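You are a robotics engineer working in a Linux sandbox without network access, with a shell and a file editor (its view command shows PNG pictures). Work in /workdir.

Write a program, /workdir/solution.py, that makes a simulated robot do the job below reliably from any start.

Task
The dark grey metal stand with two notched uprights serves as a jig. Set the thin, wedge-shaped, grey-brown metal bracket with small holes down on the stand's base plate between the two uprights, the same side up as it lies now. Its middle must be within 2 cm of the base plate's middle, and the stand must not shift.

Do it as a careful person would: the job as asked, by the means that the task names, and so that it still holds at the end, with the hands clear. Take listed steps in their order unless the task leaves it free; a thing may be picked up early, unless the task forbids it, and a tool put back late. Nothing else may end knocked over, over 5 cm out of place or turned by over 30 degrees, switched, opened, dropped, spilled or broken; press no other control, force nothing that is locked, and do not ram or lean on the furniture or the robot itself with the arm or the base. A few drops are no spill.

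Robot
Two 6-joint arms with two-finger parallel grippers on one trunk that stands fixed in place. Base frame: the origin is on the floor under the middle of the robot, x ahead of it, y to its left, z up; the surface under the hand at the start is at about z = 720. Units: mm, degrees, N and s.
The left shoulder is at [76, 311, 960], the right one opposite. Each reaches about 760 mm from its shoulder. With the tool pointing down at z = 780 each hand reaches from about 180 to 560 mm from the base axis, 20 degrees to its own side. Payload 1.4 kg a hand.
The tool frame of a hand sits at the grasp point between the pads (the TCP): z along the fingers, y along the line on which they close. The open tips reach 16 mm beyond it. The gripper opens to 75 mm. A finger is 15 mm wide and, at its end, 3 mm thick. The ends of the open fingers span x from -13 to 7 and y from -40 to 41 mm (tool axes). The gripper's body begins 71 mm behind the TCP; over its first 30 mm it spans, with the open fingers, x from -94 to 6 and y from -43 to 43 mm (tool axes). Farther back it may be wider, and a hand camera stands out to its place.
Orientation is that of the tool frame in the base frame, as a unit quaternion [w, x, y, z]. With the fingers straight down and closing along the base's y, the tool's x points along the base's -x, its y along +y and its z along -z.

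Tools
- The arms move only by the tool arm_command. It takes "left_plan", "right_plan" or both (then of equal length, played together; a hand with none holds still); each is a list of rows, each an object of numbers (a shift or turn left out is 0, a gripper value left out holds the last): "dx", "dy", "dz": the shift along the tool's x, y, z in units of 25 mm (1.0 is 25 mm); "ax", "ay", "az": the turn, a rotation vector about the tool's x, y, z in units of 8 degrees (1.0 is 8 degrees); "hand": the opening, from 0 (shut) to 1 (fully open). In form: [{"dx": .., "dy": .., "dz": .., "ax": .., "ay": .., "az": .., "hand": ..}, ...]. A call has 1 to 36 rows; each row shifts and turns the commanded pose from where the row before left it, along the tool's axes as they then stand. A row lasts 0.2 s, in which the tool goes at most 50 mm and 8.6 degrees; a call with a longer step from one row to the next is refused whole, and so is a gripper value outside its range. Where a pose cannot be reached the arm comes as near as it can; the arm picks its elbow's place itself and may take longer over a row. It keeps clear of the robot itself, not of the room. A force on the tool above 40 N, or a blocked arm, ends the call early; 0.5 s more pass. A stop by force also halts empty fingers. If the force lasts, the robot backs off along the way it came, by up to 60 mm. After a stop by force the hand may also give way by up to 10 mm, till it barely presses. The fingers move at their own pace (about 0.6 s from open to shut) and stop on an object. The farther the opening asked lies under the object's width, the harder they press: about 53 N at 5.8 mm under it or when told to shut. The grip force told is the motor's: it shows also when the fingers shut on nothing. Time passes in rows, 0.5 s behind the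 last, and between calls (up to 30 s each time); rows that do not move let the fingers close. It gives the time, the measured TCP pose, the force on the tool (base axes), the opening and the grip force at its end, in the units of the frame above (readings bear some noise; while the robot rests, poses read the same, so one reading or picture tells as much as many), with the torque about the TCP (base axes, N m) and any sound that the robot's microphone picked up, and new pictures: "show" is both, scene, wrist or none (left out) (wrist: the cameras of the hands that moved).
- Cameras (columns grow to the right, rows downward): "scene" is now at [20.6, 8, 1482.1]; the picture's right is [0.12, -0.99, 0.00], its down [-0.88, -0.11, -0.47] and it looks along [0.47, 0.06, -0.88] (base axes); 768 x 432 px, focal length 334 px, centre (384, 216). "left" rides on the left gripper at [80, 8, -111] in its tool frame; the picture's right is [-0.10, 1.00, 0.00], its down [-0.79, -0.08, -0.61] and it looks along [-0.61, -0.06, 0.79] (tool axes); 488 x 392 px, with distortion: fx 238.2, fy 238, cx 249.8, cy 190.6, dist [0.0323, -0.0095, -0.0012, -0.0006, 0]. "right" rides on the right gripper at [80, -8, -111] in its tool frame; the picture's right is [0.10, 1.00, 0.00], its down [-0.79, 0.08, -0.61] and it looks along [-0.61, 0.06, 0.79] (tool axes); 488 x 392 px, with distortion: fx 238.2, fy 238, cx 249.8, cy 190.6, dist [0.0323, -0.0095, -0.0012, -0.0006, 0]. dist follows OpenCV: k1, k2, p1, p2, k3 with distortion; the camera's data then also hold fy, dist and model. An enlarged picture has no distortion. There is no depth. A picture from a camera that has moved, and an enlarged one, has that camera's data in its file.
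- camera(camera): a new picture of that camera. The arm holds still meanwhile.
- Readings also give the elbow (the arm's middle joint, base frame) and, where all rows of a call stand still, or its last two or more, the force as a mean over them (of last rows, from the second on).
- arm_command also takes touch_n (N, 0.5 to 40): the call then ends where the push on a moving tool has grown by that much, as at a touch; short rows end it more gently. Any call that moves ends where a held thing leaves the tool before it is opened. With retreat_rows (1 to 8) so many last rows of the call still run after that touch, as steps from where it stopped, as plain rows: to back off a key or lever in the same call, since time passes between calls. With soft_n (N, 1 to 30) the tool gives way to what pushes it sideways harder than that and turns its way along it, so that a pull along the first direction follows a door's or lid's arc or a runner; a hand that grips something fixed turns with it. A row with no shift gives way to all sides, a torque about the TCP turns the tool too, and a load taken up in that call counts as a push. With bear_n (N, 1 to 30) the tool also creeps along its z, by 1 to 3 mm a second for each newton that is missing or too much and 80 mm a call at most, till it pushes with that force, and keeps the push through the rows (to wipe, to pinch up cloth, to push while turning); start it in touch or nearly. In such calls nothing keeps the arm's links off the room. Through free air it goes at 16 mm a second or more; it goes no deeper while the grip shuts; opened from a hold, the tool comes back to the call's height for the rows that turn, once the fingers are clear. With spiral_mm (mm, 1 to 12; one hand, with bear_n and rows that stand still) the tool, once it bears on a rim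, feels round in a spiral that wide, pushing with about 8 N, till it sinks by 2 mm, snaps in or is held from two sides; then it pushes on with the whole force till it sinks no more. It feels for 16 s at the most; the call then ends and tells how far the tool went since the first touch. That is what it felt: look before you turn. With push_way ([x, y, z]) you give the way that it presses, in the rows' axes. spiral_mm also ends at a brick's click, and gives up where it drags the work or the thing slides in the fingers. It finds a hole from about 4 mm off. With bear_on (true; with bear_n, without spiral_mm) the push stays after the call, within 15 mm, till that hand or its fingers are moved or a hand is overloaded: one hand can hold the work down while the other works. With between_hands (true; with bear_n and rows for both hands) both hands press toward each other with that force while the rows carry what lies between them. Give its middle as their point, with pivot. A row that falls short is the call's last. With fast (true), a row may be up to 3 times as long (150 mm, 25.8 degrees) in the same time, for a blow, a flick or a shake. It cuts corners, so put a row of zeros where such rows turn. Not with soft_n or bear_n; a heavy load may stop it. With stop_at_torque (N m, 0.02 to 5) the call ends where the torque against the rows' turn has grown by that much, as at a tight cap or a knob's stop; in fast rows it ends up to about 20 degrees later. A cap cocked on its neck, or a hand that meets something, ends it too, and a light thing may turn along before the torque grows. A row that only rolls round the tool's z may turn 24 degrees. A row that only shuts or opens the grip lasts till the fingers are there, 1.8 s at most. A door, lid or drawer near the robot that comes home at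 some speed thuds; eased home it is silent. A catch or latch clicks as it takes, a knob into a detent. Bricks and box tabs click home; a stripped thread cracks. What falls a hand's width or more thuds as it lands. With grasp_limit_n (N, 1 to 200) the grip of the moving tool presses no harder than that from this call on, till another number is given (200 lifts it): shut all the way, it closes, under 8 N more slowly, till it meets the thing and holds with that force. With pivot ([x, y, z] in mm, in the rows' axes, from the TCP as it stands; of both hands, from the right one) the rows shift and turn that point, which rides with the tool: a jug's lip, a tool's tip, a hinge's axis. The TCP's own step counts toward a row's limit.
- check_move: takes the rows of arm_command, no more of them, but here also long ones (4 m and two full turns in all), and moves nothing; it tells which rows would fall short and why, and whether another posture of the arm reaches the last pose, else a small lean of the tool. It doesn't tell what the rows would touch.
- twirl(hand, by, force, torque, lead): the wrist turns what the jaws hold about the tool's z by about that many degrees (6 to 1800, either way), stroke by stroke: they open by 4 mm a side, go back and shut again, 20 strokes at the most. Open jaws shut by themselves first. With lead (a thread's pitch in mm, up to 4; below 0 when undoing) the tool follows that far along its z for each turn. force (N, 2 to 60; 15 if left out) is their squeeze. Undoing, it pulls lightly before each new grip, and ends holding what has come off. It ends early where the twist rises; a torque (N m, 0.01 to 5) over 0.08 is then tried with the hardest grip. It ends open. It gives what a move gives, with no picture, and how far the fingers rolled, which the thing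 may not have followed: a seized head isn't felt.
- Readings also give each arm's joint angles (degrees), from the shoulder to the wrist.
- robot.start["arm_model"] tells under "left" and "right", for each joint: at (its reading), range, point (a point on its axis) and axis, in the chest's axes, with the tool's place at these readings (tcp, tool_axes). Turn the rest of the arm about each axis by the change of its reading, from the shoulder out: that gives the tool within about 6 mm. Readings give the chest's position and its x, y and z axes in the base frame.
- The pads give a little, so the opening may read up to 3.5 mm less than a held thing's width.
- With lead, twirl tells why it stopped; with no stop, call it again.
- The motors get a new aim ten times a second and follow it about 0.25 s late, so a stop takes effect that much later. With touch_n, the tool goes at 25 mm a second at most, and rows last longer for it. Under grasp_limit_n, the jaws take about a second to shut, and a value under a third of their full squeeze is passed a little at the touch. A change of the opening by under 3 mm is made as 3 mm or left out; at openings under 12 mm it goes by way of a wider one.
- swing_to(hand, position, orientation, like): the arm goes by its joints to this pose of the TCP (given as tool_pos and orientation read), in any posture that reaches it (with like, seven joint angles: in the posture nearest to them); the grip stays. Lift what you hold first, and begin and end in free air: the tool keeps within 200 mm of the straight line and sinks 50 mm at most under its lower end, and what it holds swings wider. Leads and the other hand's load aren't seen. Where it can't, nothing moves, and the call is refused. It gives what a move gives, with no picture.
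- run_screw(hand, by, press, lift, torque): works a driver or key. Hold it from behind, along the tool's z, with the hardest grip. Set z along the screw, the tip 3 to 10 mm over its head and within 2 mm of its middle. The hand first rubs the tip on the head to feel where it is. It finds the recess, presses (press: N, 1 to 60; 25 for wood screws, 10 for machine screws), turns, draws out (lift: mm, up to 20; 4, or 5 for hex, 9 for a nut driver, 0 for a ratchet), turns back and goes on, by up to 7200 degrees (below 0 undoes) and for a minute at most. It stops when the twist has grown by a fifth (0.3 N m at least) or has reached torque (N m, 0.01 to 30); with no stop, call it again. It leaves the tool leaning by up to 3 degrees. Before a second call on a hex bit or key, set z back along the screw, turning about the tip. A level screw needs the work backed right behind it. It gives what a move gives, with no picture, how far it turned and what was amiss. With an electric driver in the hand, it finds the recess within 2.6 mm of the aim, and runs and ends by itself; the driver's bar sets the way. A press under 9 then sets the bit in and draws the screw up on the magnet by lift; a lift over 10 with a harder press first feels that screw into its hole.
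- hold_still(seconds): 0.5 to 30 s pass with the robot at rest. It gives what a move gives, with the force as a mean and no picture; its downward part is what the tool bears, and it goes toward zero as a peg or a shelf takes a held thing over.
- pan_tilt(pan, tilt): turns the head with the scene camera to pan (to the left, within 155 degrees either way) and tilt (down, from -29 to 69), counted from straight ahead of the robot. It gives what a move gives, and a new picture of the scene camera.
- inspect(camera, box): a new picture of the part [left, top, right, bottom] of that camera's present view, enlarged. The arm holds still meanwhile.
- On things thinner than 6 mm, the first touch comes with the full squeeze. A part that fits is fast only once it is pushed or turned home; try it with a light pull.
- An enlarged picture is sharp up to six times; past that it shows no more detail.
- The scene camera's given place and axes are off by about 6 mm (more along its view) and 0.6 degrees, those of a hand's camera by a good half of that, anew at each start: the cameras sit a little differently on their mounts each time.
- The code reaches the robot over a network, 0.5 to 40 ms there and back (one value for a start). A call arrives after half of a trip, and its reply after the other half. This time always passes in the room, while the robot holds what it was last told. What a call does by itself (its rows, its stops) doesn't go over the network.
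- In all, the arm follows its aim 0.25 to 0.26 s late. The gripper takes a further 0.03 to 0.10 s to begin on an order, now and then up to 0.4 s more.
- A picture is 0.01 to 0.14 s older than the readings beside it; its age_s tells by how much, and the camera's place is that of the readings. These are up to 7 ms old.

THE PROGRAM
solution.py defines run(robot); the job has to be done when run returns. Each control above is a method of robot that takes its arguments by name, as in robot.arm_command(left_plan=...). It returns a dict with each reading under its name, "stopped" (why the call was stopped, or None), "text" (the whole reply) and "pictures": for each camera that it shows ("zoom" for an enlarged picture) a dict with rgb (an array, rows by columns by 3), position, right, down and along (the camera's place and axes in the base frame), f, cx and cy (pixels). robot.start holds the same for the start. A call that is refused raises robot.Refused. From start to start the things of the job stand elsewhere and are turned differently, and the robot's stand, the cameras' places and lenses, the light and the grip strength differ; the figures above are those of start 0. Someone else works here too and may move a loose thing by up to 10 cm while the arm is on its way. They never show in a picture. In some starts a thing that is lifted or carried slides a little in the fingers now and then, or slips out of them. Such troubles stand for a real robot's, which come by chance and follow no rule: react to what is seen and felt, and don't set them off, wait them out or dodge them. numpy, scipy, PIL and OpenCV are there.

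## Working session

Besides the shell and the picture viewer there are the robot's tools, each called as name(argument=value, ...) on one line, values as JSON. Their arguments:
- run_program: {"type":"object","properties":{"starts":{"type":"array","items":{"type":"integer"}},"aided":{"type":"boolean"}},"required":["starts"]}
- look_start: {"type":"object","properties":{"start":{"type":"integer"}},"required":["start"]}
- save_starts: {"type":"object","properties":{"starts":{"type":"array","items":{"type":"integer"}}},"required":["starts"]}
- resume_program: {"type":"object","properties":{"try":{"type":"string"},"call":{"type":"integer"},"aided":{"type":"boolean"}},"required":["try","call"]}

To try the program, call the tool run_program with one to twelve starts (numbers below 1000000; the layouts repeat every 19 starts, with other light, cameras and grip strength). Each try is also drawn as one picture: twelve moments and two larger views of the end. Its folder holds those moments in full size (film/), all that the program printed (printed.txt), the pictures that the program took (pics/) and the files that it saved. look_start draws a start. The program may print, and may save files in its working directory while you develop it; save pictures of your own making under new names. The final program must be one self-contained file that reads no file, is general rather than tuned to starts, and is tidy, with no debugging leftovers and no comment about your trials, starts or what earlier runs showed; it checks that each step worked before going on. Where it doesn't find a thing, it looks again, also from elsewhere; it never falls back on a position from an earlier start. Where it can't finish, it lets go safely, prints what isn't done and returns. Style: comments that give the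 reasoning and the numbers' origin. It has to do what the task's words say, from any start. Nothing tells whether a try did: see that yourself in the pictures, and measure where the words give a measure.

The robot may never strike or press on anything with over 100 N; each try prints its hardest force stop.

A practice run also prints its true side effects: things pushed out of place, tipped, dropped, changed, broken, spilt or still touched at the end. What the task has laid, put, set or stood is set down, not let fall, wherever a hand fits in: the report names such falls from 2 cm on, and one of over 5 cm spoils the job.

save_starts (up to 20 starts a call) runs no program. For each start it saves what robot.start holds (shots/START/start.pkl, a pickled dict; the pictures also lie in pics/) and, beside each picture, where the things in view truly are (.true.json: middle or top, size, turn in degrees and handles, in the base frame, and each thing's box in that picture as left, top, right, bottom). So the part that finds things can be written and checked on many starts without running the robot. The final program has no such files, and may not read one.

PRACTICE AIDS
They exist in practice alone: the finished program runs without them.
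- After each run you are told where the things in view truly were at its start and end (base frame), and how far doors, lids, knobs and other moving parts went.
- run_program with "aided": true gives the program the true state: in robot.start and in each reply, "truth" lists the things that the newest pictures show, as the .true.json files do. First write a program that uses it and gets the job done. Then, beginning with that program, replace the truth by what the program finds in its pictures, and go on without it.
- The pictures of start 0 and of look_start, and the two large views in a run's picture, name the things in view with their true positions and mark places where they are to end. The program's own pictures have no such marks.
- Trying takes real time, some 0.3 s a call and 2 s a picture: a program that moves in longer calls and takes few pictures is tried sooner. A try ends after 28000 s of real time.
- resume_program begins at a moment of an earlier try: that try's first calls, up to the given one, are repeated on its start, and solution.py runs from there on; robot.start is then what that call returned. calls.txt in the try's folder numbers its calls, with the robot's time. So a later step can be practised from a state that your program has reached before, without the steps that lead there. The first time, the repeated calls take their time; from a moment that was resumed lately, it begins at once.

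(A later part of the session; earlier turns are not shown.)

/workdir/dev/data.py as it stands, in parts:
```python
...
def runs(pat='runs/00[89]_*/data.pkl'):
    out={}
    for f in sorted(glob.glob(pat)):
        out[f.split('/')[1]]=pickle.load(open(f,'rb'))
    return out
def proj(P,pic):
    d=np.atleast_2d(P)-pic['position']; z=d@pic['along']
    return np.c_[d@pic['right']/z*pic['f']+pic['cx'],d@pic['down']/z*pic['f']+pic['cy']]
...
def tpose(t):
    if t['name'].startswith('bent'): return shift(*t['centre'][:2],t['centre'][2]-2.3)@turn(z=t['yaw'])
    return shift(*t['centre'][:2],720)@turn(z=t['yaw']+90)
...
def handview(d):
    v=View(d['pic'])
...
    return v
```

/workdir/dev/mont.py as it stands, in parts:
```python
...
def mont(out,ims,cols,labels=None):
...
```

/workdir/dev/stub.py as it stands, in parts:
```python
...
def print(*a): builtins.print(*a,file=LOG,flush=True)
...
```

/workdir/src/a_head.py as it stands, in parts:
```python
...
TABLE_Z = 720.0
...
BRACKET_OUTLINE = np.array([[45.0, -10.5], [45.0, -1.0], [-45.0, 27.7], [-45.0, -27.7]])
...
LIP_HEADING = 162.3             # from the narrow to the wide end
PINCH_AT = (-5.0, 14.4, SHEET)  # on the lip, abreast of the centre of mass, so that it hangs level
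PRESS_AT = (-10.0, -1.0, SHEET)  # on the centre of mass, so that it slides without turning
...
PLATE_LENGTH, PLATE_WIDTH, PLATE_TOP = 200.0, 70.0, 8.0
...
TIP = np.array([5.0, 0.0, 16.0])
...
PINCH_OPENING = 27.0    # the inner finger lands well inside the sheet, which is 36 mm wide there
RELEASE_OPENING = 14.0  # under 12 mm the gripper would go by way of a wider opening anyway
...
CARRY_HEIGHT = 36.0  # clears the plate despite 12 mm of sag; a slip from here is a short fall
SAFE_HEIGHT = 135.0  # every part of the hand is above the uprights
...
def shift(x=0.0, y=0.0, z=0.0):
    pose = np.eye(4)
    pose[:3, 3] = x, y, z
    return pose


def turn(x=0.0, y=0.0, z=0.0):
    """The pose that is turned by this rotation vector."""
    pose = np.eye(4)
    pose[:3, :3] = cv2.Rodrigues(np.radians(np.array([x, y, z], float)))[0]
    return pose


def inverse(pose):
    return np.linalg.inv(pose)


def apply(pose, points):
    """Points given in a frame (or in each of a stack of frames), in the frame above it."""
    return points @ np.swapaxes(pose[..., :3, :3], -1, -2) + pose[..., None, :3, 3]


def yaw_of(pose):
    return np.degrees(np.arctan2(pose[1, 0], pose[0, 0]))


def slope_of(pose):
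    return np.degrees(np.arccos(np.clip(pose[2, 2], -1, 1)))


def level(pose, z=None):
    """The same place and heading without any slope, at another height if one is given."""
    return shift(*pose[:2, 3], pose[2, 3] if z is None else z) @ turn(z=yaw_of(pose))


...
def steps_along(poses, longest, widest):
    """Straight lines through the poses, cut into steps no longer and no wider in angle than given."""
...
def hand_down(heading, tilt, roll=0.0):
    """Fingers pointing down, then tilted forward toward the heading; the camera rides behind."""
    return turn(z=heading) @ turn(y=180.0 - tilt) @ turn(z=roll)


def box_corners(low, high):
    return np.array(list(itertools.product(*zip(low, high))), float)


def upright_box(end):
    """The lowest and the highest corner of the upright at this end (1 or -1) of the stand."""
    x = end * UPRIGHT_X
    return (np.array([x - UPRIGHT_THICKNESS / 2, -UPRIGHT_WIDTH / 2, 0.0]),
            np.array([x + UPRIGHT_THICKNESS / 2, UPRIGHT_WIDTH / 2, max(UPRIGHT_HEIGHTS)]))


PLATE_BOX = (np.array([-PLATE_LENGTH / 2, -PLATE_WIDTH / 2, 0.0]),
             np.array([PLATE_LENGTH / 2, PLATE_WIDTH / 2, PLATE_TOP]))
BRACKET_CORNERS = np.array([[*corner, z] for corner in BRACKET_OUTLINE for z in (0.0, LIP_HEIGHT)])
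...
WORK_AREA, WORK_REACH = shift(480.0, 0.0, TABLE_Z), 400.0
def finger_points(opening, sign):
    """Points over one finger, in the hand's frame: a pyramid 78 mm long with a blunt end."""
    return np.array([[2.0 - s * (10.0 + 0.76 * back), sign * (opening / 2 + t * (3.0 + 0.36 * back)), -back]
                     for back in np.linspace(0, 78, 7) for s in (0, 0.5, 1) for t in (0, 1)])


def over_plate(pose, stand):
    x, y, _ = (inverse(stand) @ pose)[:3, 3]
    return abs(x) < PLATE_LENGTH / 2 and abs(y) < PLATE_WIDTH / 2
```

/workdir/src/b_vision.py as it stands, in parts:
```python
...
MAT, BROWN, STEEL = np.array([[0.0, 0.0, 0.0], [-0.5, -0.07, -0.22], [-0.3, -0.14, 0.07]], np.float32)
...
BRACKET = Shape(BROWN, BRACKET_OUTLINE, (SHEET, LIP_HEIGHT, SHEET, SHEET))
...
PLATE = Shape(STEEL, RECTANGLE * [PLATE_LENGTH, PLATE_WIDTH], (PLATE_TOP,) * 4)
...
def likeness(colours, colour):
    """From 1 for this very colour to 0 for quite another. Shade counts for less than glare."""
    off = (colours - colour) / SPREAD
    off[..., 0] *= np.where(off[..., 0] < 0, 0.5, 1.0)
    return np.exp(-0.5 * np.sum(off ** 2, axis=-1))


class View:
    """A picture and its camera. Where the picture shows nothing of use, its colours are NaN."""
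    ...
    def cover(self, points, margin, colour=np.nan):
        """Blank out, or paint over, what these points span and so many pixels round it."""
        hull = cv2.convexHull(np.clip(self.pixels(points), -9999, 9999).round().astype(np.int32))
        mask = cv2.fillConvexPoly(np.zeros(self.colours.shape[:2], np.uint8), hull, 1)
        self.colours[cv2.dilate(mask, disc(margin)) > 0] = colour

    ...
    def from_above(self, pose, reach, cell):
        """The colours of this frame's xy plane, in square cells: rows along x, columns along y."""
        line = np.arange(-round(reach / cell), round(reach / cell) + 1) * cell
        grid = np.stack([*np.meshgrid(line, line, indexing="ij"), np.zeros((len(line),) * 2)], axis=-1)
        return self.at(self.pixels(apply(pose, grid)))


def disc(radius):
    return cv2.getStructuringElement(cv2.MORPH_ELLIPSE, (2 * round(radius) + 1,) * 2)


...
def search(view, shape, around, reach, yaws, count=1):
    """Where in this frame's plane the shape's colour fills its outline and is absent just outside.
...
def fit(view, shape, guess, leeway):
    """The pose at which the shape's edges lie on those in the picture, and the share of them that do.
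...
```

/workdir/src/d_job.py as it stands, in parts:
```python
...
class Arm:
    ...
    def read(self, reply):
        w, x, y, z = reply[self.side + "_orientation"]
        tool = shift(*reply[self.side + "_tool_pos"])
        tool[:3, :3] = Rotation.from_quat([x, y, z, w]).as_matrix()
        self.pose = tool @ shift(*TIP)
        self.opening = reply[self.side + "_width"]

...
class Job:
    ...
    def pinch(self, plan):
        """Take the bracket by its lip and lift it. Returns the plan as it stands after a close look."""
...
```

```bash
cd /workdir; cat dev/stub.py; cat dev/data.py; cat dev/tg.py; cat dev/tp.py; cat dev/mont.py
```

```text
class View:
    def __init__(s,pic): s.pic=pic; s.hid=[]
    def hide(s,p): s.hid.append(p)
class Ground:
    def __init__(s,stand): pass
    def clutter(s,p): return np.zeros(p.shape[:-1])
    def unsafe(s,p): return ((p[...,1]-p[...,0])/2**.5>-270).astype(float)
import pickle,builtins
LOG=open('log.txt','w')
def print(*a): builtins.print(*a,file=LOG,flush=True)
DATA=[]
def tpose(t):
    if t['name'].startswith('bent'): return shift(*t['centre'][:2],t['centre'][2]-2.3)@turn(z=t['yaw'])
    return shift(*t['centre'][:2],720)@turn(z=t['yaw']+90)
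class Spy:
    def __init__(s,r): s.r=r; s.start=r.start; s.Refused=r.Refused; s.T={}; s.note(r.start)
    def note(s,rep):
        for t in rep.get('truth',[]):
            if t['name'] in('bent shield plate','soldering iron rest'):
                k=t['name'][0]
                if k in s.T and (s.T[k]['centre']!=t['centre'] or s.T[k]['yaw']!=t['yaw']): print('      truth',k,t['centre'],t['yaw'],t['tilt'])
                s.T[k]=t
    def __getattr__(s,n):
        def f(**k):
            rep=getattr(s.r,n)(**k); s.note(rep); s.last=rep
            if n=='arm_command':
                h=[x for x in k if x.endswith('plan')][0][:-5]
                print(f"  {rep['time']:.1f}",h,len(k[h+'_plan']),rep[h+'_tool_pos'],rep[h+'_contact_force'],rep[h+'_width'],rep['stopped'] or '')
            return rep
        return f
def rec(job,tag,pic,arm=None,**k):
    DATA.append(dict(tag=tag,pic=pic,T=dict(job.robot.T),side=arm and arm.side,hand=arm and arm.pose,opening=arm and arm.opening,**k)); pickle.dump(DATA,open('data.pkl','wb'))
def pr(P,pic):
    d=np.atleast_2d(P)-pic['position']; z=d@pic['along']
    return np.c_[d@pic['right']/z*pic['f']+pic['cx'],d@pic['down']/z*pic['f']+pic['cy']]
def survey(s):
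    R=s.robot
    pic=R.pan_tilt(pan=0,tilt=60)['pictures']['scene']; rec(s,'scene',pic)
    def zoom(P):
        uv=pr(P,pic); lo=np.maximum(uv.min(0),0); hi=np.minimum(uv.max(0),[768,432])
        return R.inspect(camera='scene',box=[int(lo[0]),int(lo[1]),int(hi[0]),int(hi[1])])['pictures']['zoom']
    rec(s,'over',zoom(box_corners((200,-380,720),(800,380,720))))
    s.bracket,s.stand=tpose(R.T['b']),tpose(R.T['s']); s.ground=Ground(None)
    rec(s,'zb',zoom(apply(s.bracket,box_corners((-70,-70,0),(70,70,0)))))
    rec(s,'zs',zoom(apply(s.stand,box_corners((-120,-55,0),(120,55,67)))))
    print('SURVEY',R.T['b']['centre'],R.T['b']['yaw'],R.T['b']['tilt'],R.T['s']['centre'],R.T['s']['yaw'])
def see_bracket(s,arm,guess):
    v=arm.look(); rec(s,'hb',v.pic,arm,guess=guess); return tpose(s.robot.T['b'])
def check_grip(s,arm,grip):
    v=arm.look(); rec(s,'grip',v.pic,arm,grip=grip)
    g=inverse(tpose(s.robot.T['b']))@arm.pose
    print('   grip',(g[:3,3]-grip[:3,3]).round(1),s.robot.T['b']['tilt'])
    if np.linalg.norm(g[:3,3]-PINCH_AT)>22: arm.set_opening(14); raise Setback('lost')
    return grip
def see_stand(s,arm,grip): return tpose(s.robot.T['s'])
Job.survey,Job.see_bracket,Job.check_grip,Job.see_stand=survey,see_bracket,check_grip,see_stand
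_pp,_ps=Job.pinch,Job.slide
def desc(p): return p.side,round(slope_of(p.grip@turn(y=180))),round(yaw_of(p.grip))
def pinch(s,p): print('PINCH',desc(p),[r[:2,3].round() for r in p.route]); return _pp(s,p)
def slide(s,p): print('SLIDE',desc(p),p.way); return _ps(s,p)
Job.pinch,Job.slide=pinch,slide
_run=run
def run(robot): _run(Spy(robot))

_so=Arm.set_opening
def set_opening(a,o):
    class J: robot=a.robot
    rec(J,'pre%d'%o,a.look().pic,a); _so(a,o); rec(J,'post%d'%o,a.look().pic,a)
Arm.set_opening=set_opening
import pickle,glob,numpy as np,cv2,sys
sys.path.insert(0,'dev')
from mont import mont
def runs(pat='runs/00[89]_*/data.pkl'):
    out={}
    for f in sorted(glob.glob(pat)):
        out[f.split('/')[1]]=pickle.load(open(f,'rb'))
    return out
def proj(P,pic):
    d=np.atleast_2d(P)-pic['position']; z=d@pic['along']
    return np.c_[d@pic['right']/z*pic['f']+pic['cx'],d@pic['down']/z*pic['f']+pic['cy']]
exec(open('src/a_head.py').read())
np.set_printoptions(precision=2, suppress=True, linewidth=170)
def tpose(t):
    if t['name'].startswith('bent'): return shift(*t['centre'][:2],t['centre'][2]-2.3)@turn(z=t['yaw'])
    return shift(*t['centre'][:2],720)@turn(z=t['yaw']+90)
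def feat(rgb):
    l=np.log(cv2.GaussianBlur(rgb.astype(np.float32),(0,0),0.8)+8)
    return np.dstack([l.mean(2),l[...,1]-(l[...,0]+l[...,2])/2,l[...,2]-l[...,0]])
def overlay(pic,v,shape,pose,col=(0,255,255),im=None,edges=True,k=1):
    if im is None:
        im=pic['rgb'][:,:,::-1].copy()
        im[np.isnan(v.colours[...,0])]//=2
        im=cv2.resize(im,None,fx=k,fy=k,interpolation=cv2.INTER_CUBIC)
    p,n=silhouette(v,shape,pose); px=v.pixels(apply(pose,p))
    for q in px: cv2.circle(im,tuple(np.clip((q+.5)*k-.5,-99,9999).round().astype(int).tolist()),1,col,-1)
    return im
exec(open('src/b_vision.py').read())
def handview(d):
    v=View(d['pic'])
    for sign in (1,-1): v.cover(apply(d['hand'],finger_points(d['opening'],sign)),6)
    v.cover(apply(d['hand'],box_corners((-99,-75,-87),(1,75,-78))),6)
    return v
import sys,time; sys.path.insert(0,'dev')
from data import *
R=runs()
ims=[];lab=[]
FLAT=(15,15,.1,.1,.1,8)
for k,D in list(R.items())[:20]:
    v=View(D[1]['pic'])
    s,_=fit(v,PLATE,search(v,PLATE,WORK_AREA,350,np.arange(0,180,6))[0][1],FLAT)
    B=search(v,BRACKET,WORK_AREA,350,np.arange(0,360,10),3)
    F=[fit(v,BRACKET,b[1],FLAT) for b in B]; print(k,_,[(round(b[0],2),round(f[1],2)) for b,f in zip(B,F)])
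    g=Ground(v,s,F[0][0])
    pic=D[1]['pic']; line=np.arange(-200,201)*2.
    X,Y=np.meshgrid(line+480,line,indexing='ij')
    uv=proj(np.c_[X.ravel(),Y.ravel(),np.full(X.size,720)],pic).reshape(*X.shape,2).astype(np.float32)
    t=cv2.remap(pic['rgb'],uv[...,0],uv[...,1],cv2.INTER_LINEAR)[:,:,::-1].copy()
    t[g.rim==0]//=3; t[g.things==0]=(255,0,255)
    ims.append(t[::-1,::-1][30:350].copy());lab.append(k)
mont('v/o.png',ims,5,lab)
import sys,json,time; sys.path.insert(0,'..')
from solution import *
for i in range(19):
    T={}
    for c in ['scene','left','right']:
        for t in json.load(open(f'../shots/{i}/pics/000_{c}.true.json'))['things']: T[t['name']]=t
    b,s=tpose(T['bent shield plate']),tpose(T['soldering iron rest']); g=Ground(None)
    t0=time.time(); p=plan_pinch(b,s,g,20); o=''
    if not p:
        q=plan_slide(b,s,g,35)
        if q: o=f'slide {desc(q)} {np.array(q.way)}'; p=plan_pinch(shift(*q.way)@b,s,g,20)
    print(i,o,p and (desc(p),[r[:2,3].round() for r in p.route]),round(time.time()-t0,2))
import sys,cv2,numpy as np
def mont(out,ims,cols,labels=None):
    H=max(i.shape[0] for i in ims);W=max(i.shape[1] for i in ims)
    rows=(len(ims)+cols-1)//cols
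    M=np.zeros((rows*H,cols*W,3),np.uint8)
    for k,i in enumerate(ims):
        if i.ndim==2: i=cv2.cvtColor(i,cv2.COLOR_GRAY2BGR)
        y,x=k//cols*H,k%cols*W
        M[y:y+i.shape[0],x:x+i.shape[1]]=i
        if labels: cv2.putText(M,labels[k],(x+4,y+16),0,0.5,(0,255,255),1)
    cv2.imwrite(out,M)
if __name__=='__main__':
    fs=sys.argv[3:]
    mont(sys.argv[1],[cv2.imread(f) for f in fs],int(sys.argv[2]),[f.replace('runs/','').replace('/pics','').replace('.png','') for f in fs])
```

View /workdir/start0/pics/000_scene.png

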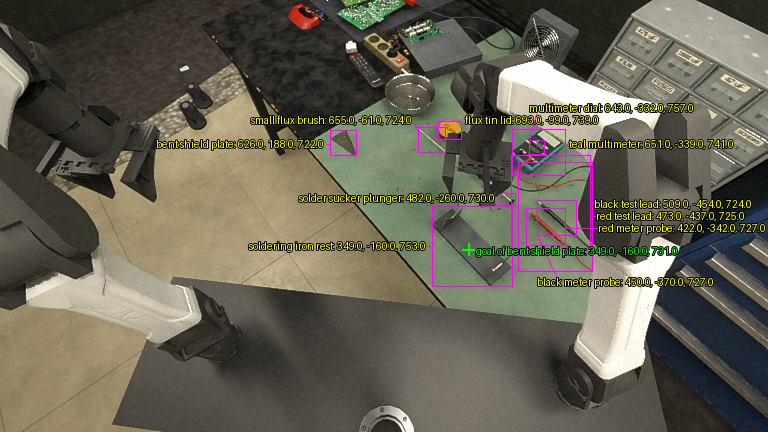

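```bash
cd /workdir; cat dev/tv4.py; echo ------; cat dev/tv5.py; echo -----; cat dev/tv6.py; echo ----; ls runs/009_start31 runs/009_start31/film; cat runs/009_start31/log.txt | head -80
```

```text
import sys,time; sys.path.insert(0,'dev')
from data import *
R=runs()
rng=np.random.default_rng(1)
L=[];C=[]
for k,D in R.items():
    for i,d in enumerate(D):
        if d['tag'] not in('hb','pre0','post0','grip','pre14'): continue
        v=handview(d); tb=tpose(d['T']['b'])
        g=shift(*rng.normal(0,10,2))@tb
        sc,c=search(v,BRACKET,g,40,np.arange(-12,13,4))[0]
        b,q=fit(v,BRACKET,c,(10,10,8,4,4,6))
        ins=v.from_above(b@shift(0,-3,1),8,1).reshape(-1,3); C.append(np.nanmedian(ins,0))
        like=np.nan_to_num(likeness(v.colours,BROWN))
        im=np.vstack([overlay(d['pic'],v,BRACKET,b)[30:230,130:400],cv2.cvtColor((like*255).astype(np.uint8),8)[30:230,130:400]])
        L.append((q*sc,im,k[4:]+' '+d['tag']+' %.2f %.2f'%(sc,q),C[-1]))
L.sort(key=lambda l:l[0])
for l in L[:12]: print(l[2],l[3])
C=np.array(C);print(np.nanpercentile(C,[0,5,50,95,100],axis=0))
mont('v/o.png',[l[1] for l in L[:12]],6,[l[2] for l in L[:12]])
------
import sys,time; sys.path.insert(0,'dev')
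from data import *
R=runs()
rng=np.random.default_rng(1)
def rv(p): return Rotation.from_matrix(p[:3,:3]).as_rotvec(degrees=True)
E=[[],[]]
for k,D in R.items():
    n=0
    for i,d in enumerate(D):
        if d['tag'] not in('grip',): continue
        n+=1
        if n==1: continue
        v=handview(d); tb=tpose(d['T']['b']); ts=tpose(d['T']['s'])
        sc,c=search(v,BRACKET,tb,20,np.arange(-12,13,4))[0]
        b,q=fit(v,BRACKET,c,(10,10,8,4,4,6))
        v.hide(apply(b,np.array([[*p,z] for p in BRACKET_OUTLINE for z in (0,LIP_HEIGHT)])),3)
        g=shift(*rng.normal(0,4,2))@shift(*(b-tb)[:3,3])@ts
        Y=np.arange(-6,7,3)
        sc,c=search(v,BAY,g,20,Y)[0]
        sc2,c2=search(v,BAY,g,100,Y)[0]
        neg=[search(v,BAY,g@shift(*w),20,Y)[0][0] for w in ((-70,0),(70,0),(0,50),(0,-50))]
        l=inverse(g)@c; l[0,3]=0
        s,qs=fit(v,BAY,g@l,(5,6,4,3,3,3))
        T=(inverse(ts)@tb)[:3,3]; E[n-2].append((inverse(s)@b)[:3,3]-T)
        print(k[4:],n,'%.2f'%sc,(inverse(g)@c)[:2,3].round(0),'%.2f'%sc2,(inverse(g)@c2)[:2,3].round(0),np.array(neg),'q%.2f'%qs,E[n-2][-1].round(1),rv(inverse(ts)@s).round(1))
for e in E: print(np.mean(e,0),np.std(e,0))
-----
import sys,time; sys.path.insert(0,'dev')
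from data import *
R=runs()
rng=np.random.default_rng(1)
def rv(p): return Rotation.from_matrix(p[:3,:3]).as_rotvec(degrees=True)
E=[]
for k,D in R.items():
    G=[d for d in D if d['tag']=='grip']
    if len(G)<3: continue
    d=G[1]
    v=handview(d); tb=tpose(d['T']['b']); ts=tpose(d['T']['s'])
    sc,c=search(v,BRACKET,tb,20,np.arange(-12,13,4))[0]
    b,q=fit(v,BRACKET,c,(10,10,8,4,4,6))
    v.hide(apply(b,np.array([[*p,z] for p in BRACKET_OUTLINE for z in (0,LIP_HEIGHT)])),3)
    T=(inverse(ts)@tb)[:3,3]; row=[]
    for slope in (0,1):
        err=b@inverse(tb) if slope else shift(*(b-tb)[:3,3])
        g=shift(*rng.normal(0,20,2))@err@ts
        sc,c=search(v,BAY,g,100,np.arange(-6,7,3))[0]
        s,qs=fit(v,BAY,c,(15,8,4,2,2,3))
        s,qs=fit(v,BAY,s,(15,8,4,2,2,3))
        e=inverse(b@inverse(tb)@ts)@s
        row.append(e[:3,3]); print(k[4:] if not slope else '','%.2f q%.2f'%(sc,qs),e[:3,3].round(1),rv(e).round(1),end='')
    E.append(row); print()
print(np.mean(E,0),np.std(E,0))
----
runs/009_start31:
calls.txt
data.pkl
film
film.png
log.txt
pics
printed.txt
solution.py

runs/009_start31/film:
00_0s.png
01_5s.png
02_10s.png
03_16s.png
04_21s.png
05_22s.png
06_28s.png
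07_33s.png
08_39s.png
09_46s.png
10_49s.png
11_49s.png
  1.8 left 6 [266.4, 340.9, 983.9] [3.1, -0.7, 1.0] 75.1 
  3.5 right 6 [265.5, -340.3, 985.4] [-0.5, 0.1, -0.6] 75.1 
SURVEY [600.0, 97.0, 722.0] -135.0 0 [387.0, -124.0, 753.0] -45.0
SLIDE ('left', 35, -65) (np.float64(-140.0), np.float64(-60.0))
  7.8 left 10 [559.9, 121.6, 875.1] [-9.7, 3.2, -0.2] 0.0 
  9.4 left 5 [595.1, 109.1, 786.1] [-7.8, 2.7, 1.1] 0.0 
  10.5 left 3 [602.3, 106.4, 750.8] [-7.5, 4.0, 2.7] 0.0 
  11.6 left 3 [604.6, 105.1, 739.3] [-3.7, 1.8, 1.7] 0.0 
      truth b [602.0, 96.0, 722.0] -135.0 0
  12.3 left 1 [606.7, 104.0, 738.6] [-5.8, 2.7, 4.3] 0.0 
      truth b [479.0, 35.0, 722.0] -135.0 0
  16.0 left 16 [481.7, 40.3, 737.9] [3.5, -0.7, 1.9] 0.0 
      truth b [464.0, 35.0, 722.0] -135.0 0
  16.9 left 2 [466.2, 40.8, 738.3] [5.1, -2.3, 0.4] 0.0 
      truth b [463.0, 36.0, 722.0] -135.0 0
  19.1 left 8 [432.4, 52.7, 868.2] [5.0, -1.9, -0.7] 0.0 
  21.4 left 9 [264.6, 338.8, 983.1] [1.0, -0.5, -1.6] 0.0 
SURVEY [463.0, 36.0, 722.0] -135.0 0 [387.0, -124.0, 753.0] -45.0
PINCH ('right', 30, -14) [array([463.,  36.]), array([569., -70.]), array([ 451., -188.]), array([ 387., -124.])]
  25.2 right 11 [438.3, 2.1, 875.4] [-4.8, -4.5, 0.1] 27.0 
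  26.8 right 5 [467.4, 21.9, 784.5] [-4.2, -2.2, 1.8] 27.0 
  27.5 right 1 [472.2, 24.7, 768.8] [-3.4, -3.2, 2.8] 27.0 
  28.4 right 2 [475.6, 25.6, 752.0] [-8.5, -5.1, 2.7] 27.0 
      truth b [467.0, 38.0, 722.0] -135.0 0
  29.6 right 3 [478.8, 28.2, 746.3] [-5.6, -3.7, 2.7] 27.0 
      truth b [471.0, 42.0, 722.0] -135.0 0
  30.3 right 1 [482.8, 31.4, 745.8] [-3.9, -2.3, 5.6] 27.0 
      truth b [477.0, 33.0, 722.0] -127.0 0
  31.8 right 4 [484.0, 32.1, 745.5] [-3.8, -1.7, 6.0] 0.0 
      truth b [466.0, 24.0, 743.0] -128.0 5
  33.4 right 5 [473.3, 24.3, 767.8] [2.6, 2.0, -3.3] 0.0 
   grip [ -3.  -10.2   9.7] 5
      truth b [450.0, -194.0, 746.0] -128.0 5
  37.3 right 17 [458.9, -198.8, 768.1] [2.6, 1.3, -2.5] 0.0 
   grip [ 0.2 -5.9  7. ] 5
      truth b [394.0, -136.0, 746.0] -128.0 5
  39.0 right 6 [401.1, -135.6, 768.5] [3.5, 0.2, -0.8] 0.0 
   grip [ -2.9 -10.5   7.4] 5
      truth b [399.0, -132.0, 741.0] -128.0 4
  39.8 right 1 [404.8, -132.1, 763.9] [-0.3, -0.1, 2.8] 0.0 
      truth b [398.0, -131.0, 730.0] -127.0 0
  41.1 right 4 [403.9, -131.7, 752.0] [-0.4, -0.4, 7.6] 0.0 
      truth b [401.0, -130.0, 730.0] -127.0 0
  41.8 right 1 [406.1, -130.4, 751.8] [-1.5, -1.1, 9.6] 0.0 
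      truth b [400.0, -125.0, 730.0] -128.0 0
  43.5 right 4 [408.5, -130.1, 751.8] [-1.9, -1.3, 8.0] 14.0 
      truth b [394.0, -128.0, 730.0] -128.0 0
  45.9 right 9 [377.9, -148.7, 867.4] [0.6, 0.3, -2.5] 14.0 
  47.8 right 7 [263.8, -338.5, 985.7] [-4.1, 0.9, -2.9] 14.0 
SURVEY [394.0, -128.0, 730.0] -128.0 0 [387.0, -124.0, 753.0] -45.0
Done: the bracket lies 8 mm from the plate's middle.
```

```bash
cd /workdir; cat > dev/tv7.py <<'E'
import sys,time; sys.path.insert(0,'dev')
from data import *
R=runs()
def rv(p): return Rotation.from_matrix(p[:3,:3]).as_rotvec(degrees=True)
def see(v,g,reach=40):
    sc,c=search(v,BRACKET,g,reach,np.arange(-12,13,4))[0]
    b,q=fit(v,BRACKET,c,(10,10,8,4,4,6)); return b,sc,q
A=[]
for k,D in R.items():
    idx=[i for i,d in enumerate(D) if d['tag']=='pre0']
    if not idx: continue
    i=idx[0]; row=[]
    for d in D[i-2:i+1]:
        tb=tpose(d['T']['b']); b,sc,q=see(handview(d),tb)
        row+=list(rv(inverse(tb)@b))
    A.append(row); print(k[4:],np.array(row).round(1))
A=np.array(A); print(A.std(0), (A[:,:3]-A[:,3:6]).std(0),(A[:,6:]-A[:,3:6]).std(0))
# held hypothesis on pictures in which the bracket lies below
print('not held')
for k,D in R.items():
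    idx=[i for i,d in enumerate(D) if d['tag']=='pre0']
    if not idx: continue
    i=idx[0]; G=[d for d in D if d['tag']=='grip'][0]['grip']
    out=k[4:]
    for d in D[i-2:i]+[d for d in D if d['tag']=='grip'][:3]:
        v=handview(d); b,sc,q=see(v,d['hand']@inverse(G),20)
        g=inverse(b)@d['hand']; m=(turn(z=-LIP_HEADING)@shift(*-np.array(PINCH_AT))@g)[:3,3]
        out+=' | %.2f %.2f %s'%(sc,q,m.round(0))
    print(out)
E
python dev/tv7.py
```

```text
start31 [-1.9  3.7 -4.7 -1.   3.7 -4.3 -0.8  1.9 -4.2]
start32 [-1.8 -2.  -1.5 -2.  -2.5 -1.6 -2.  -2.5 -1.3]
start33 [ 0.6 -0.2 -1.6  0.6 -0.2 -1.7  0.4 -0.2 -1.5]
start35 [ 1.1 -1.5  0.3  0.5 -1.8  0.5  0.6 -1.9  0.5]
start36 [-0.3  1.9 -1.5 -0.4  2.  -1.3 -0.5  1.5 -1.3]
start37 [-0.7 -0.5  0.2 -0.5 -0.5  0.2 -0.5 -0.7  0.2]
start38 [ 0.2  3.1  3.7 -1.2  3.2  4.1 -1.4  2.3  4. ]
start39 [-1.   1.7 -1.5 -1.1  1.8 -1.5 -1.1  2.1 -1.4]
start40 [-1.7 -0.3 -2.4 -1.4 -0.  -2.3 -1.2  0.1 -2.3]
start41 [ 0.  -1.7 -1.8 -0.4 -1.9 -1.8 -0.8 -2.  -1.8]
start42 [ 0.8 -1.5  0.5  0.7 -1.9  0.4  0.6 -2.2  0.4]
[1.03 1.93 2.02 0.84 2.08 2.04 0.81 1.77 1.99] [0.54 0.23 0.16] [0.2  0.55 0.1 ]
not held
start31 | 0.41 0.44 [14.  1. -3.] | 0.67 0.90 [ 2. -9.  5.] | 0.77 0.98 [-1. -1.  4.] | 0.73 0.97 [-1. -1.  5.] | 0.74 1.00 [ 1. -0.  4.]
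start32 | 0.43 0.51 [11.  3. -1.] | 0.63 0.95 [ 4. -1. 14.] | 0.79 0.96 [ 5. -1. -0.] | 0.78 1.00 [ 5. -1. -0.] | 0.81 0.95 [ 7. -0. -3.]
start33 | 0.41 0.52 [13.  9. -2.] | 0.62 0.96 [-2.  1. 12.] | 0.79 0.98 [ 3.  3. -0.] | 0.77 0.81 [3. 4. 0.] | 0.80 0.87 [ 5.  4. -2.]
start35 | 0.35 0.49 [15.  1. -2.] | 0.61 0.97 [-0. -8. 10.] | 0.79 0.91 [ 1. -3. -2.] | 0.79 0.95 [-3. -4.  1.] | 0.79 0.78 [ 5. -2. -8.]
start36 | 0.42 0.45 [11. -1. -1.] | 0.62 0.89 [  4. -10.  14.] | 0.75 0.93 [-2.  2.  2.] | 0.76 0.72 [-2.  2.  3.] | 0.77 0.85 [-0.  2.  1.]
start37 | 0.21 0.40 [22.  7.  1.] | 0.55 0.91 [ 4.  2. 14.] | 0.74 0.85 [7. 2. 4.] | 0.74 0.98 [6. 2. 5.] | 0.75 0.76 [11.  3. -1.]
start38 | 0.42 0.59 [16. -4. -2.] | 0.79 0.98 [-1. -9.  2.] | 0.80 0.98 [ 3.  4. -1.] | 0.79 0.96 [ 3.  4. -1.] | 0.79 0.94 [ 4.  4. -2.]
start39 | 0.27 0.37 [24. -0.  1.] | 0.63 0.85 [ 9. -9.  9.] | 0.77 0.89 [11. -4.  2.] | 0.76 0.95 [11. -3.  1.] | 0.75 0.81 [12. -3.  1.]
start40 | 0.26 0.35 [21.  2.  0.] | 0.57 0.81 [ 4. -9.  8.] | 0.73 0.86 [ 6. -2.  2.] | 0.70 0.95 [ 4. -4.  4.] | 0.74 0.81 [ 6. -3.  1.]
start41 | 0.20 0.35 [20.  7.  0.] | 0.45 0.84 [-3. -2. 16.] | 0.66 0.56 [-3. -3.  0.] | 0.70 0.96 [-8. -4.  2.] | 0.73 0.77 [-4. -3. -0.]
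start42 | 0.43 0.46 [ 9.  4. -1.] | 0.64 0.93 [ 0. -1. 13.] | 0.78 0.91 [ 3. -1.  1.] | 0.78 0.96 [ 4. -1.  0.] | 0.82 0.91 [ 6.  0. -3.]
```

```bash
cd /workdir; mkdir -p old; cp -r src old/src1; cat > src/c_plan.py <<'E'


# ------------------------------------------------------------------------------------- planning

# grip is the hand's pose in the bracket's frame. care, from 1 down, scales the margins of a plan.
Pinch = namedtuple("Pinch", "side grip route")
Slide = namedtuple("Slide", "side grip way")

SIDE_SIGN = {"left": 1.0, "right": -1.0}
BRACKET_POINTS = np.array([[*(a + (b - a) * s), 0.0] for s in np.arange(12) / 12
                           for a, b in zip(BRACKET_OUTLINE, np.roll(BRACKET_OUTLINE, -1, axis=0))])
BODY_POINTS = np.array([[x, y, -71.0] for x in np.linspace(-94, 6, 6) for y in np.linspace(-43, 43, 5)]) - TIP
CAMERA_RADIUS = 22.0  # its housing is a cube of 27 mm, with its middle 13 mm behind the lens
EASY_TILT = 18.0      # the middle of what the wrist and the hand's camera allow
STEP = 15.0           # ways are checked at least this often


def camera_middle(side):
    return np.array([[88.0, 9.0 * SIDE_SIGN[side], -121.0]]) - TIP


def spare_reach(side, hands):
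    """How far each of these hand poses is from the arm's limits, in mm; below 0 it is beyond them.

    The lengths are those of robot.start["arm_model"]. All joints up to the wrist lie in one upright
    plane through the shoulder, so their angles follow from the place of the wrist.
    """
    upper_arm, forearm, forearm_bend, wrist_link = 264.0, 252.3, 13.8, 74.0
    x, y, z = hands[:, :3, 0], hands[:, :3, 1], hands[:, :3, 2]
    wrist = hands[:, :3, 3] - (44.0 + TIP[0]) * x - (166.3 + TIP[2]) * z - [60.0, 300.0 * SIDE_SIGN[side], 960.0]
    radius = np.hypot(wrist[:, 0], wrist[:, 1])
    out = wrist * [1, 1, 0] / radius[:, None]
    across = np.cross([0, 0, 1], out)
    link = np.arctan2(z[:, 2], np.sum(z * out, axis=1))
    ahead, up = radius - 20.0 - wrist_link * np.cos(link), wrist[:, 2] - wrist_link * np.sin(link)
    span = np.hypot(ahead, up)
    bend = np.arccos(np.clip((forearm ** 2 + span ** 2 - upper_arm ** 2) / (2 * forearm * span), -1, 1))
    pitch = np.degrees(np.arctan2(up, ahead) - bend - link) - forearm_bend
    roll = np.degrees(np.arctan2(np.sum(x * across, axis=1), np.sum(y * across, axis=1)))
    camera = apply(hands, camera_middle(side))[:, 0]
    off_platform = np.maximum(camera[:, 0] - 170.0, camera[:, 2] - 880.0)  # as check_move tells
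    per_degree = 4.0  # the hand is about 240 mm long
    return np.min([upper_arm + forearm - span, span - 150.0, per_degree * (88.0 - np.abs(pitch)),
                   per_degree * (118.0 - np.abs(roll)), off_platform], axis=0)


def gap_to_uprights(points, stand):
    """For each set of points, the least distance to the uprights."""
    local = apply(inverse(stand), points)
    return np.min([np.linalg.norm(local - np.clip(local, *upright_box(end)), axis=-1).min(axis=-1)
                   for end in (1, -1)], axis=0)


def gap_to_plate(points, stand):
    """For each set of points, the least distance to the plate as seen from above; over it, below 0."""
    return np.max(np.abs(apply(inverse(stand), points)[..., :2]) - PLATE_BOX[1][:2], axis=-1).min(axis=-1)


def keeps_away(gaps, margin):
    """Whether a way keeps this margin or, if it starts nearer than that, draws steadily away."""
    return bool(np.all(gaps >= np.minimum(margin, gaps[0] - 2.0 + 0.1 * STEP * np.arange(len(gaps)))))


def bulky_parts(side, hands):
    """For each hand pose, points on the underside of the gripper's body and of the camera."""
    return np.concatenate([apply(hands, BODY_POINTS), apply(hands, camera_middle(side)) - [0, 0, CAMERA_RADIUS]], 1)


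def hand_room(side, hands, opening, stand):
    """For each hand pose, the least of its spare reach and its gaps to the stand and the table."""
    points = np.vstack([finger_points(opening, 1), finger_points(opening, -1), BODY_POINTS])
    return np.min([spare_reach(side, hands),
                   gap_to_uprights(apply(hands, points), stand),
                   gap_to_uprights(apply(hands, camera_middle(side)), stand) - CAMERA_RADIUS,
                   bulky_parts(side, hands)[..., 2].min(axis=-1) - TABLE_Z - PLATE_TOP], axis=0)


def clutter_cost(side, hands, ground):
    """A price for low parts of the hand over loose things, which stand up to about 50 mm high."""
    parts = bulky_parts(side, hands)
    return 100.0 * np.any((ground.to_things(parts) < CAMERA_RADIUS) & (parts[..., 2] < TABLE_Z + 60.0))


def way_up(hand, height=SAFE_HEIGHT):
    """Two poses over this one: straight up at first, then drawn back, as the arm reaches less up there."""
    straight = min(height, 30.0)
    back = 0.4 * (height - straight) * hand[:2, 2] / max(np.linalg.norm(hand[:2, 2]), 0.3)
    return [shift(z=straight) @ hand, shift(*-back, height) @ hand]


def routes_to_plate(bracket, stand):
    """Ways for the lifted bracket to a pose lengthwise over the plate's middle.

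    It is carried lower than the uprights, so it comes in from one side. 90 mm beside the plate's
    middle line it passes the uprights with some 30 mm to spare.
    """
    start = level(bracket, TABLE_Z + CARRY_HEIGHT)
    x, y, _ = (inverse(stand) @ start)[:3, 3]
    for end in (0.0, 180.0):
        def at(along, aside):
            return stand @ shift(along, aside, CARRY_HEIGHT) @ turn(z=end)
        if abs(x) < 40.0:
            yield [start, at(0, 0)]
        for aside in (90.0, -90.0):
            corner = [] if y / aside > 1 else [shift(*at(x, aside)[:3, 3]) @ turn(z=yaw_of(start))]
            yield [start, *corner, at(0, aside), at(0, 0)]


def free_routes(bracket, stand, ground, care):
    """The routes, each with its steps, that meet nothing and on which a slip would land on the mat."""
    for route in routes_to_plate(bracket, stand):
        steps = steps_along([*route, shift(z=PLATE_TOP - CARRY_HEIGHT) @ route[-1]], STEP, 8.0)
        outlines = apply(steps, BRACKET_POINTS)
        if (all(ground.to_rim(corner[:3, 3]) >= 25.0 * care for corner in route[1:-1])
                and keeps_away(gap_to_uprights(outlines, stand), 15.0 * care)
                and keeps_away(ground.to_things(outlines).min(axis=1), 12.0 * care)):
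            yield route, steps


def plan_pinch(bracket, stand, ground, care):
    """The best way to pinch the bracket and take it to the plate with one hand, or None.

    Tilting the hand along the lip keeps the fingertips level and lengthens the reach. Beyond 35
    degrees the camera comes too near the table.
    """
    tips = apply(bracket @ shift(*PINCH_AT) @ turn(z=LIP_HEADING), box_corners((-12, -17, 0), (12, 17, 0)))
    if gap_to_plate(tips, stand) < 10.0 * care and not over_plate(bracket, stand):
        return None  # a finger that lands on the plate cannot reach down to the lip
    grips = [(tilt, shift(*PINCH_AT) @ hand_down(heading, tilt))
             for heading in (LIP_HEADING, LIP_HEADING - 180.0) for tilt in range(0, 36, 5)]
    picks = np.array([bracket @ grip for _, grip in grips])
    best, best_cost, routes = None, np.inf, None
    for side in SIDE_SIGN:
        for (tilt, grip), pick, room in zip(grips, picks, hand_room(side, picks, PINCH_OPENING, stand)):
            if room < 20.0 * care:
                continue
            if hand_room(side, steps_along([pick, *way_up(pick)], STEP, 8.0), PINCH_OPENING, stand).min() < 10.0 * care:
                continue
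            if routes is None:
                routes = list(free_routes(bracket, stand, ground, care))
            for route, steps in routes:
                route_room = hand_room(side, steps @ grip, RELEASE_OPENING, stand).min()
                cost = (abs(tilt - EASY_TILT) + 0.7 * len(steps) + 2.0 * max(0.0, 35.0 - min(room, route_room))
                        + clutter_cost(side, pick[None], ground))
                if route_room >= 12.0 * care and cost < best_cost:
                    best, best_cost = Pinch(side, grip, route), cost
    return best


def sliding_hand(bracket, way, stand, ground, care):
    """The best hand and pose to press on the bracket and draw it along this way, or None."""
    best, best_cost = None, np.inf
    press = (bracket @ shift(*PRESS_AT))[:3, 3]
    for side, sign in SIDE_SIGN.items():
        outward = np.degrees(np.arctan2(press[1] - 300.0 * sign, press[0] - 60.0))
        # Rolled by 90 degrees, the camera is out of the way of a steeper tilt.
        for swing, tilt, roll in itertools.product((0, 35, -35, 70, -70), range(5, 56, 10), (0, 90, -90)):
            cost = abs(tilt - EASY_TILT) + 0.3 * (abs(swing) + abs(roll))
            hand = shift(*press) @ hand_down(outward + swing, tilt, roll)
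            if cost >= best_cost or spare_reach(side, hand[None])[0] < 0.0:
                continue
            end = shift(*way) @ hand
            steps = steps_along([*way_up(hand)[::-1], hand, end, *way_up(end)], STEP, 8.0)
            room = hand_room(side, steps, 0.0, stand).min()
            cost += 2.0 * max(0.0, 30.0 - room) + clutter_cost(side, steps, ground)
            if room >= 8.0 * care and cost < best_cost:
                best, best_cost = Slide(side, inverse(bracket) @ hand, way), cost
    return best


def plan_slide(bracket, stand, ground, care):
    """The shortest slide over free mat to a place where the bracket is easily pinched, or None.

    A slide strays by up to 15 mm, so its margins are wider than those of a pinch.
    """
    outline = apply(bracket, BRACKET_POINTS)
    ways = [way for way in itertools.product(np.arange(-340.0, 341.0, 20.0), repeat=2) if 30.0 < np.hypot(*way) < 345.0]
    for way in sorted(ways, key=np.linalg.norm):
        outlines = outline + np.linspace(0, 1, int(np.hypot(*way) / STEP) + 2)[:, None, None] * [*way, 0.0]
        gaps = (gap_to_plate(outlines, stand), ground.to_things(outlines).min(axis=1))
        if (ground.to_rim(outlines[-1]).min() >= 25.0 * care
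                and all(keeps_away(gap, 20.0 * care) and gap[-1] >= 25.0 * care for gap in gaps)
                and plan_pinch(shift(*way) @ bracket, stand, ground, 1.5 * care)):
            slide = sliding_hand(bracket, way, stand, ground, care)
            if slide:
                return slide
    return None


def make_plan(bracket, stand, ground):
    """The next step: a pinch if one can be had, else a slide, with margins as wide as can be."""
    cares, on_plate = (1.0, 0.5, 0.2), over_plate(bracket, stand)
    for care in cares:
        plan = plan_pinch(bracket, stand, ground, care)
        if plan is None and not on_plate:
            plan = plan_slide(bracket, stand, ground, care)
        if plan:
            return plan
    # With its lip close to an upright, the bracket can only be drawn along the plate.
    return sliding_hand(bracket, (stand - bracket)[:2, 3], stand, ground, cares[-1]) if on_plate else None
E
python - <<'E'
import re
s=open('/workdir/src/b_vision.py').read()
old=s[s.index('class Ground:'):]
new='''def find_near(view, shape, guesses, reach, leeway):
    """The best pose of the shape near any of the guesses, and how good it is, from 0 to 2."""
    found = []
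    for guess in guesses:
        score, rough = search(view, shape, guess, reach, np.arange(-12, 13, 4))[0]
        pose, share = fit(view, shape, rough, leeway)
        found.append((pose, score + share))
    return max(found, key=lambda pair: pair[1])


class Ground:
    """A map of the mat: how far each place is from its rim and from the loose things on it."""

    CELL = 2.0

    def __init__(self, view, stand, bracket):
        _, parts, sizes, _ = cv2.connectedComponentsWithStats(self.green(view))
        largest = parts == 1 + sizes[1:, cv2.CC_STAT_AREA].argmax()
        mat = cv2.fillConvexPoly(np.zeros(parts.shape, np.uint8), cv2.convexHull(np.argwhere(largest)[:, ::-1]), 1)
        view.cover(apply(bracket, BRACKET_CORNERS), 6, MAT)
        faintly_green = self.green(view, 0.05)
        for box in (PLATE_BOX, upright_box(1), upright_box(-1)):
            view.cover(apply(stand, box_corners(*box)), 6, MAT)
        self.under_stand = cv2.erode(np.uint8(self.green(view) > faintly_green), disc(1))
        # The rim itself is worn and stained, and a spot of under 100 square mm is no thing either.
        _, parts, sizes, _ = cv2.connectedComponentsWithStats(np.uint8(cv2.erode(mat, disc(6)) > self.green(view)))
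        free = (parts == 0) | (sizes[parts, cv2.CC_STAT_AREA] * self.CELL ** 2 < 100.0)
        self.rim, self.things = (cv2.distanceTransform(np.uint8(mask), cv2.DIST_L2, 5) * self.CELL
                                 for mask in (mat, free))

    def green(self, view, least=0.2):
        """Where the mat shows. The median takes out specks and stains under 5 mm wide."""
        return cv2.medianBlur(np.uint8(likeness(view.from_above(WORK_AREA, WORK_REACH, self.CELL), MAT) > least), 5)

    def bared(self, view):
        """The area in which a new view shows plain mat where the stand was. An arm in the way adds none."""
        return np.sum(self.under_stand & self.green(view, 0.5)) * self.CELL ** 2

    def cells(self, points):
        cells = np.round((points[..., :2] - WORK_AREA[:2, 3]) / self.CELL).astype(int) + len(self.rim) // 2
        return tuple(np.moveaxis(np.clip(cells, 0, len(self.rim) - 1), -1, 0))

    def to_rim(self, points):
        return self.rim[self.cells(points)]

    def to_things(self, points):
        return self.things[self.cells(points)]
'''
s=s.replace(old,new)
open('/workdir/src/b_vision.py','w').write(s)
E
cat > dev/tp.py <<'E'
import sys,time; sys.path.insert(0,'dev')
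from data import *
exec(open('src/c_plan.py').read())
R=runs()
def desc(p): return p.side,round(slope_of(p.grip@turn(y=180))),round(yaw_of(p.grip))
ims=[];lab=[]
FLAT=(15,15,.1,.1,.1,8)
def P(p): return (int((p[1])/2+200),int((p[0]-480)/2+200))
def draw(t,b,c): cv2.polylines(t,[np.array([P(q) for q in apply(b,BRACKET_CORNERS[::2])])],True,c,1)
for k,D in list(R.items())[:20]:
    v=View(D[1]['pic'])
    s,_=fit(v,PLATE,search(v,PLATE,WORK_AREA,350,np.arange(0,180,6))[0][1],FLAT)
    b,_=fit(v,BRACKET,search(v,BRACKET,WORK_AREA,350,np.arange(0,360,10))[0][1],FLAT)
    s,b=level(s,720),level(b,720)
    g=Ground(v,s,b)
    pic=D[1]['pic']; line=np.arange(-200,201)*2.
    X,Y=np.meshgrid(line+480,line,indexing='ij')
    uv=proj(np.c_[X.ravel(),Y.ravel(),np.full(X.size,720)],pic).reshape(*X.shape,2).astype(np.float32)
    t=cv2.remap(pic['rgb'],uv[...,0],uv[...,1],cv2.INTER_LINEAR)[:,:,::-1].copy()
    t[g.rim==0]//=3; t[g.things==0]=(255,0,255); t[g.under_stand>0]=(120,60,0)
    t0=time.time(); o=''
    for it in range(2):
        for care in (1,.5,.2):
            p=plan_pinch(b,s,g,care) or plan_slide(b,s,g,care)
            if p: break
        if p is None: o+=' NONE'; break
        o+=f' {type(p).__name__} care {care} {desc(p)}'
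        if isinstance(p,Slide):
            o+=str(np.array(p.way)); b2=shift(*p.way)@b; cv2.line(t,P(b[:2,3]),P(b2[:2,3]),(0,0,255),1); b=b2; draw(t,b,(0,0,255))
        else:
            for r in p.route[1:]: draw(t,r,(0,255,255))
            cv2.polylines(t,[np.array([P(r[:2,3]) for r in p.route])],False,(0,255,255),1); break
    print(k,o,round(time.time()-t0,1), g.bared(View(D[1]['pic'])))
    ims.append(t[::-1,::-1][30:350].copy());lab.append(k)
mont('v/o.png',ims,5,lab)
E
python dev/tp.py
```

```text
008_start19  Slide care 1 ('left', 35, -55)[-120. -120.] Pinch care 1 ('right', 35, -18) 0.6 0.0
008_start20  Slide care 1 ('left', 35, -152)[-140.  -40.] Pinch care 1 ('right', 35, -18) 0.2 0.0
008_start21  Slide care 1 ('left', 35, 28)[   0. -160.] Pinch care 1 ('right', 35, -18) 0.3 0.0
008_start22  Slide care 1 ('left', 25, -64)[-40. -80.] Pinch care 1 ('right', 35, -18) 0.1 0.0
008_start23  Pinch care 1 ('right', 20, -18) 0.0 0.0
008_start24  Pinch care 1 ('right', 35, -18) 0.0 0.0
008_start25  Slide care 1 ('left', 25, -66)[  0. -40.] Pinch care 1 ('right', 35, -18) 0.1 0.0
008_start26  Pinch care 1 ('right', 20, -18) 0.0 0.0
008_start27  Pinch care 1 ('right', 20, -18) 0.0 0.0
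008_start28  Slide care 1 ('left', 25, -70)[-40.   0.] Pinch care 1 ('right', 30, -18) 0.1 0.0
008_start29  Pinch care 1 ('right', 30, -18) 0.0 0.0
008_start30  Slide care 1 ('left', 25, -63)[-40. -80.] Pinch care 1 ('right', 35, -18) 0.1 0.0
009_start31  Slide care 1 ('left', 35, 26)[   0. -160.] Pinch care 1 ('right', 30, -18) 0.3 0.0
009_start32  Pinch care 1 ('right', 20, -18) 0.0 0.0
009_start33  Pinch care 1 ('right', 30, -18) 0.0 0.0
009_start34  Slide care 0.2 ('left', 35, -64)[-60. -20.] Pinch care 0.2 ('right', 35, -18) 1.0 0.0
009_start35  Slide care 1 ('left', 35, -72)[-40.  20.] Pinch care 1 ('right', 35, -18) 0.1 0.0
009_start36  Slide care 1 ('right', 35, -55)[-60.  40.] Pinch care 1 ('right', 25, -18) 0.1 0.0
009_start37  Slide care 1 ('left', 35, -67)[-100. -100.] Pinch care 1 ('right', 30, -18) 0.1 0.0
009_start38  Slide care 1 ('left', 35, -55)[-140. -120.] Pinch care 1 ('right', 30, -18) 0.6 0.0
```

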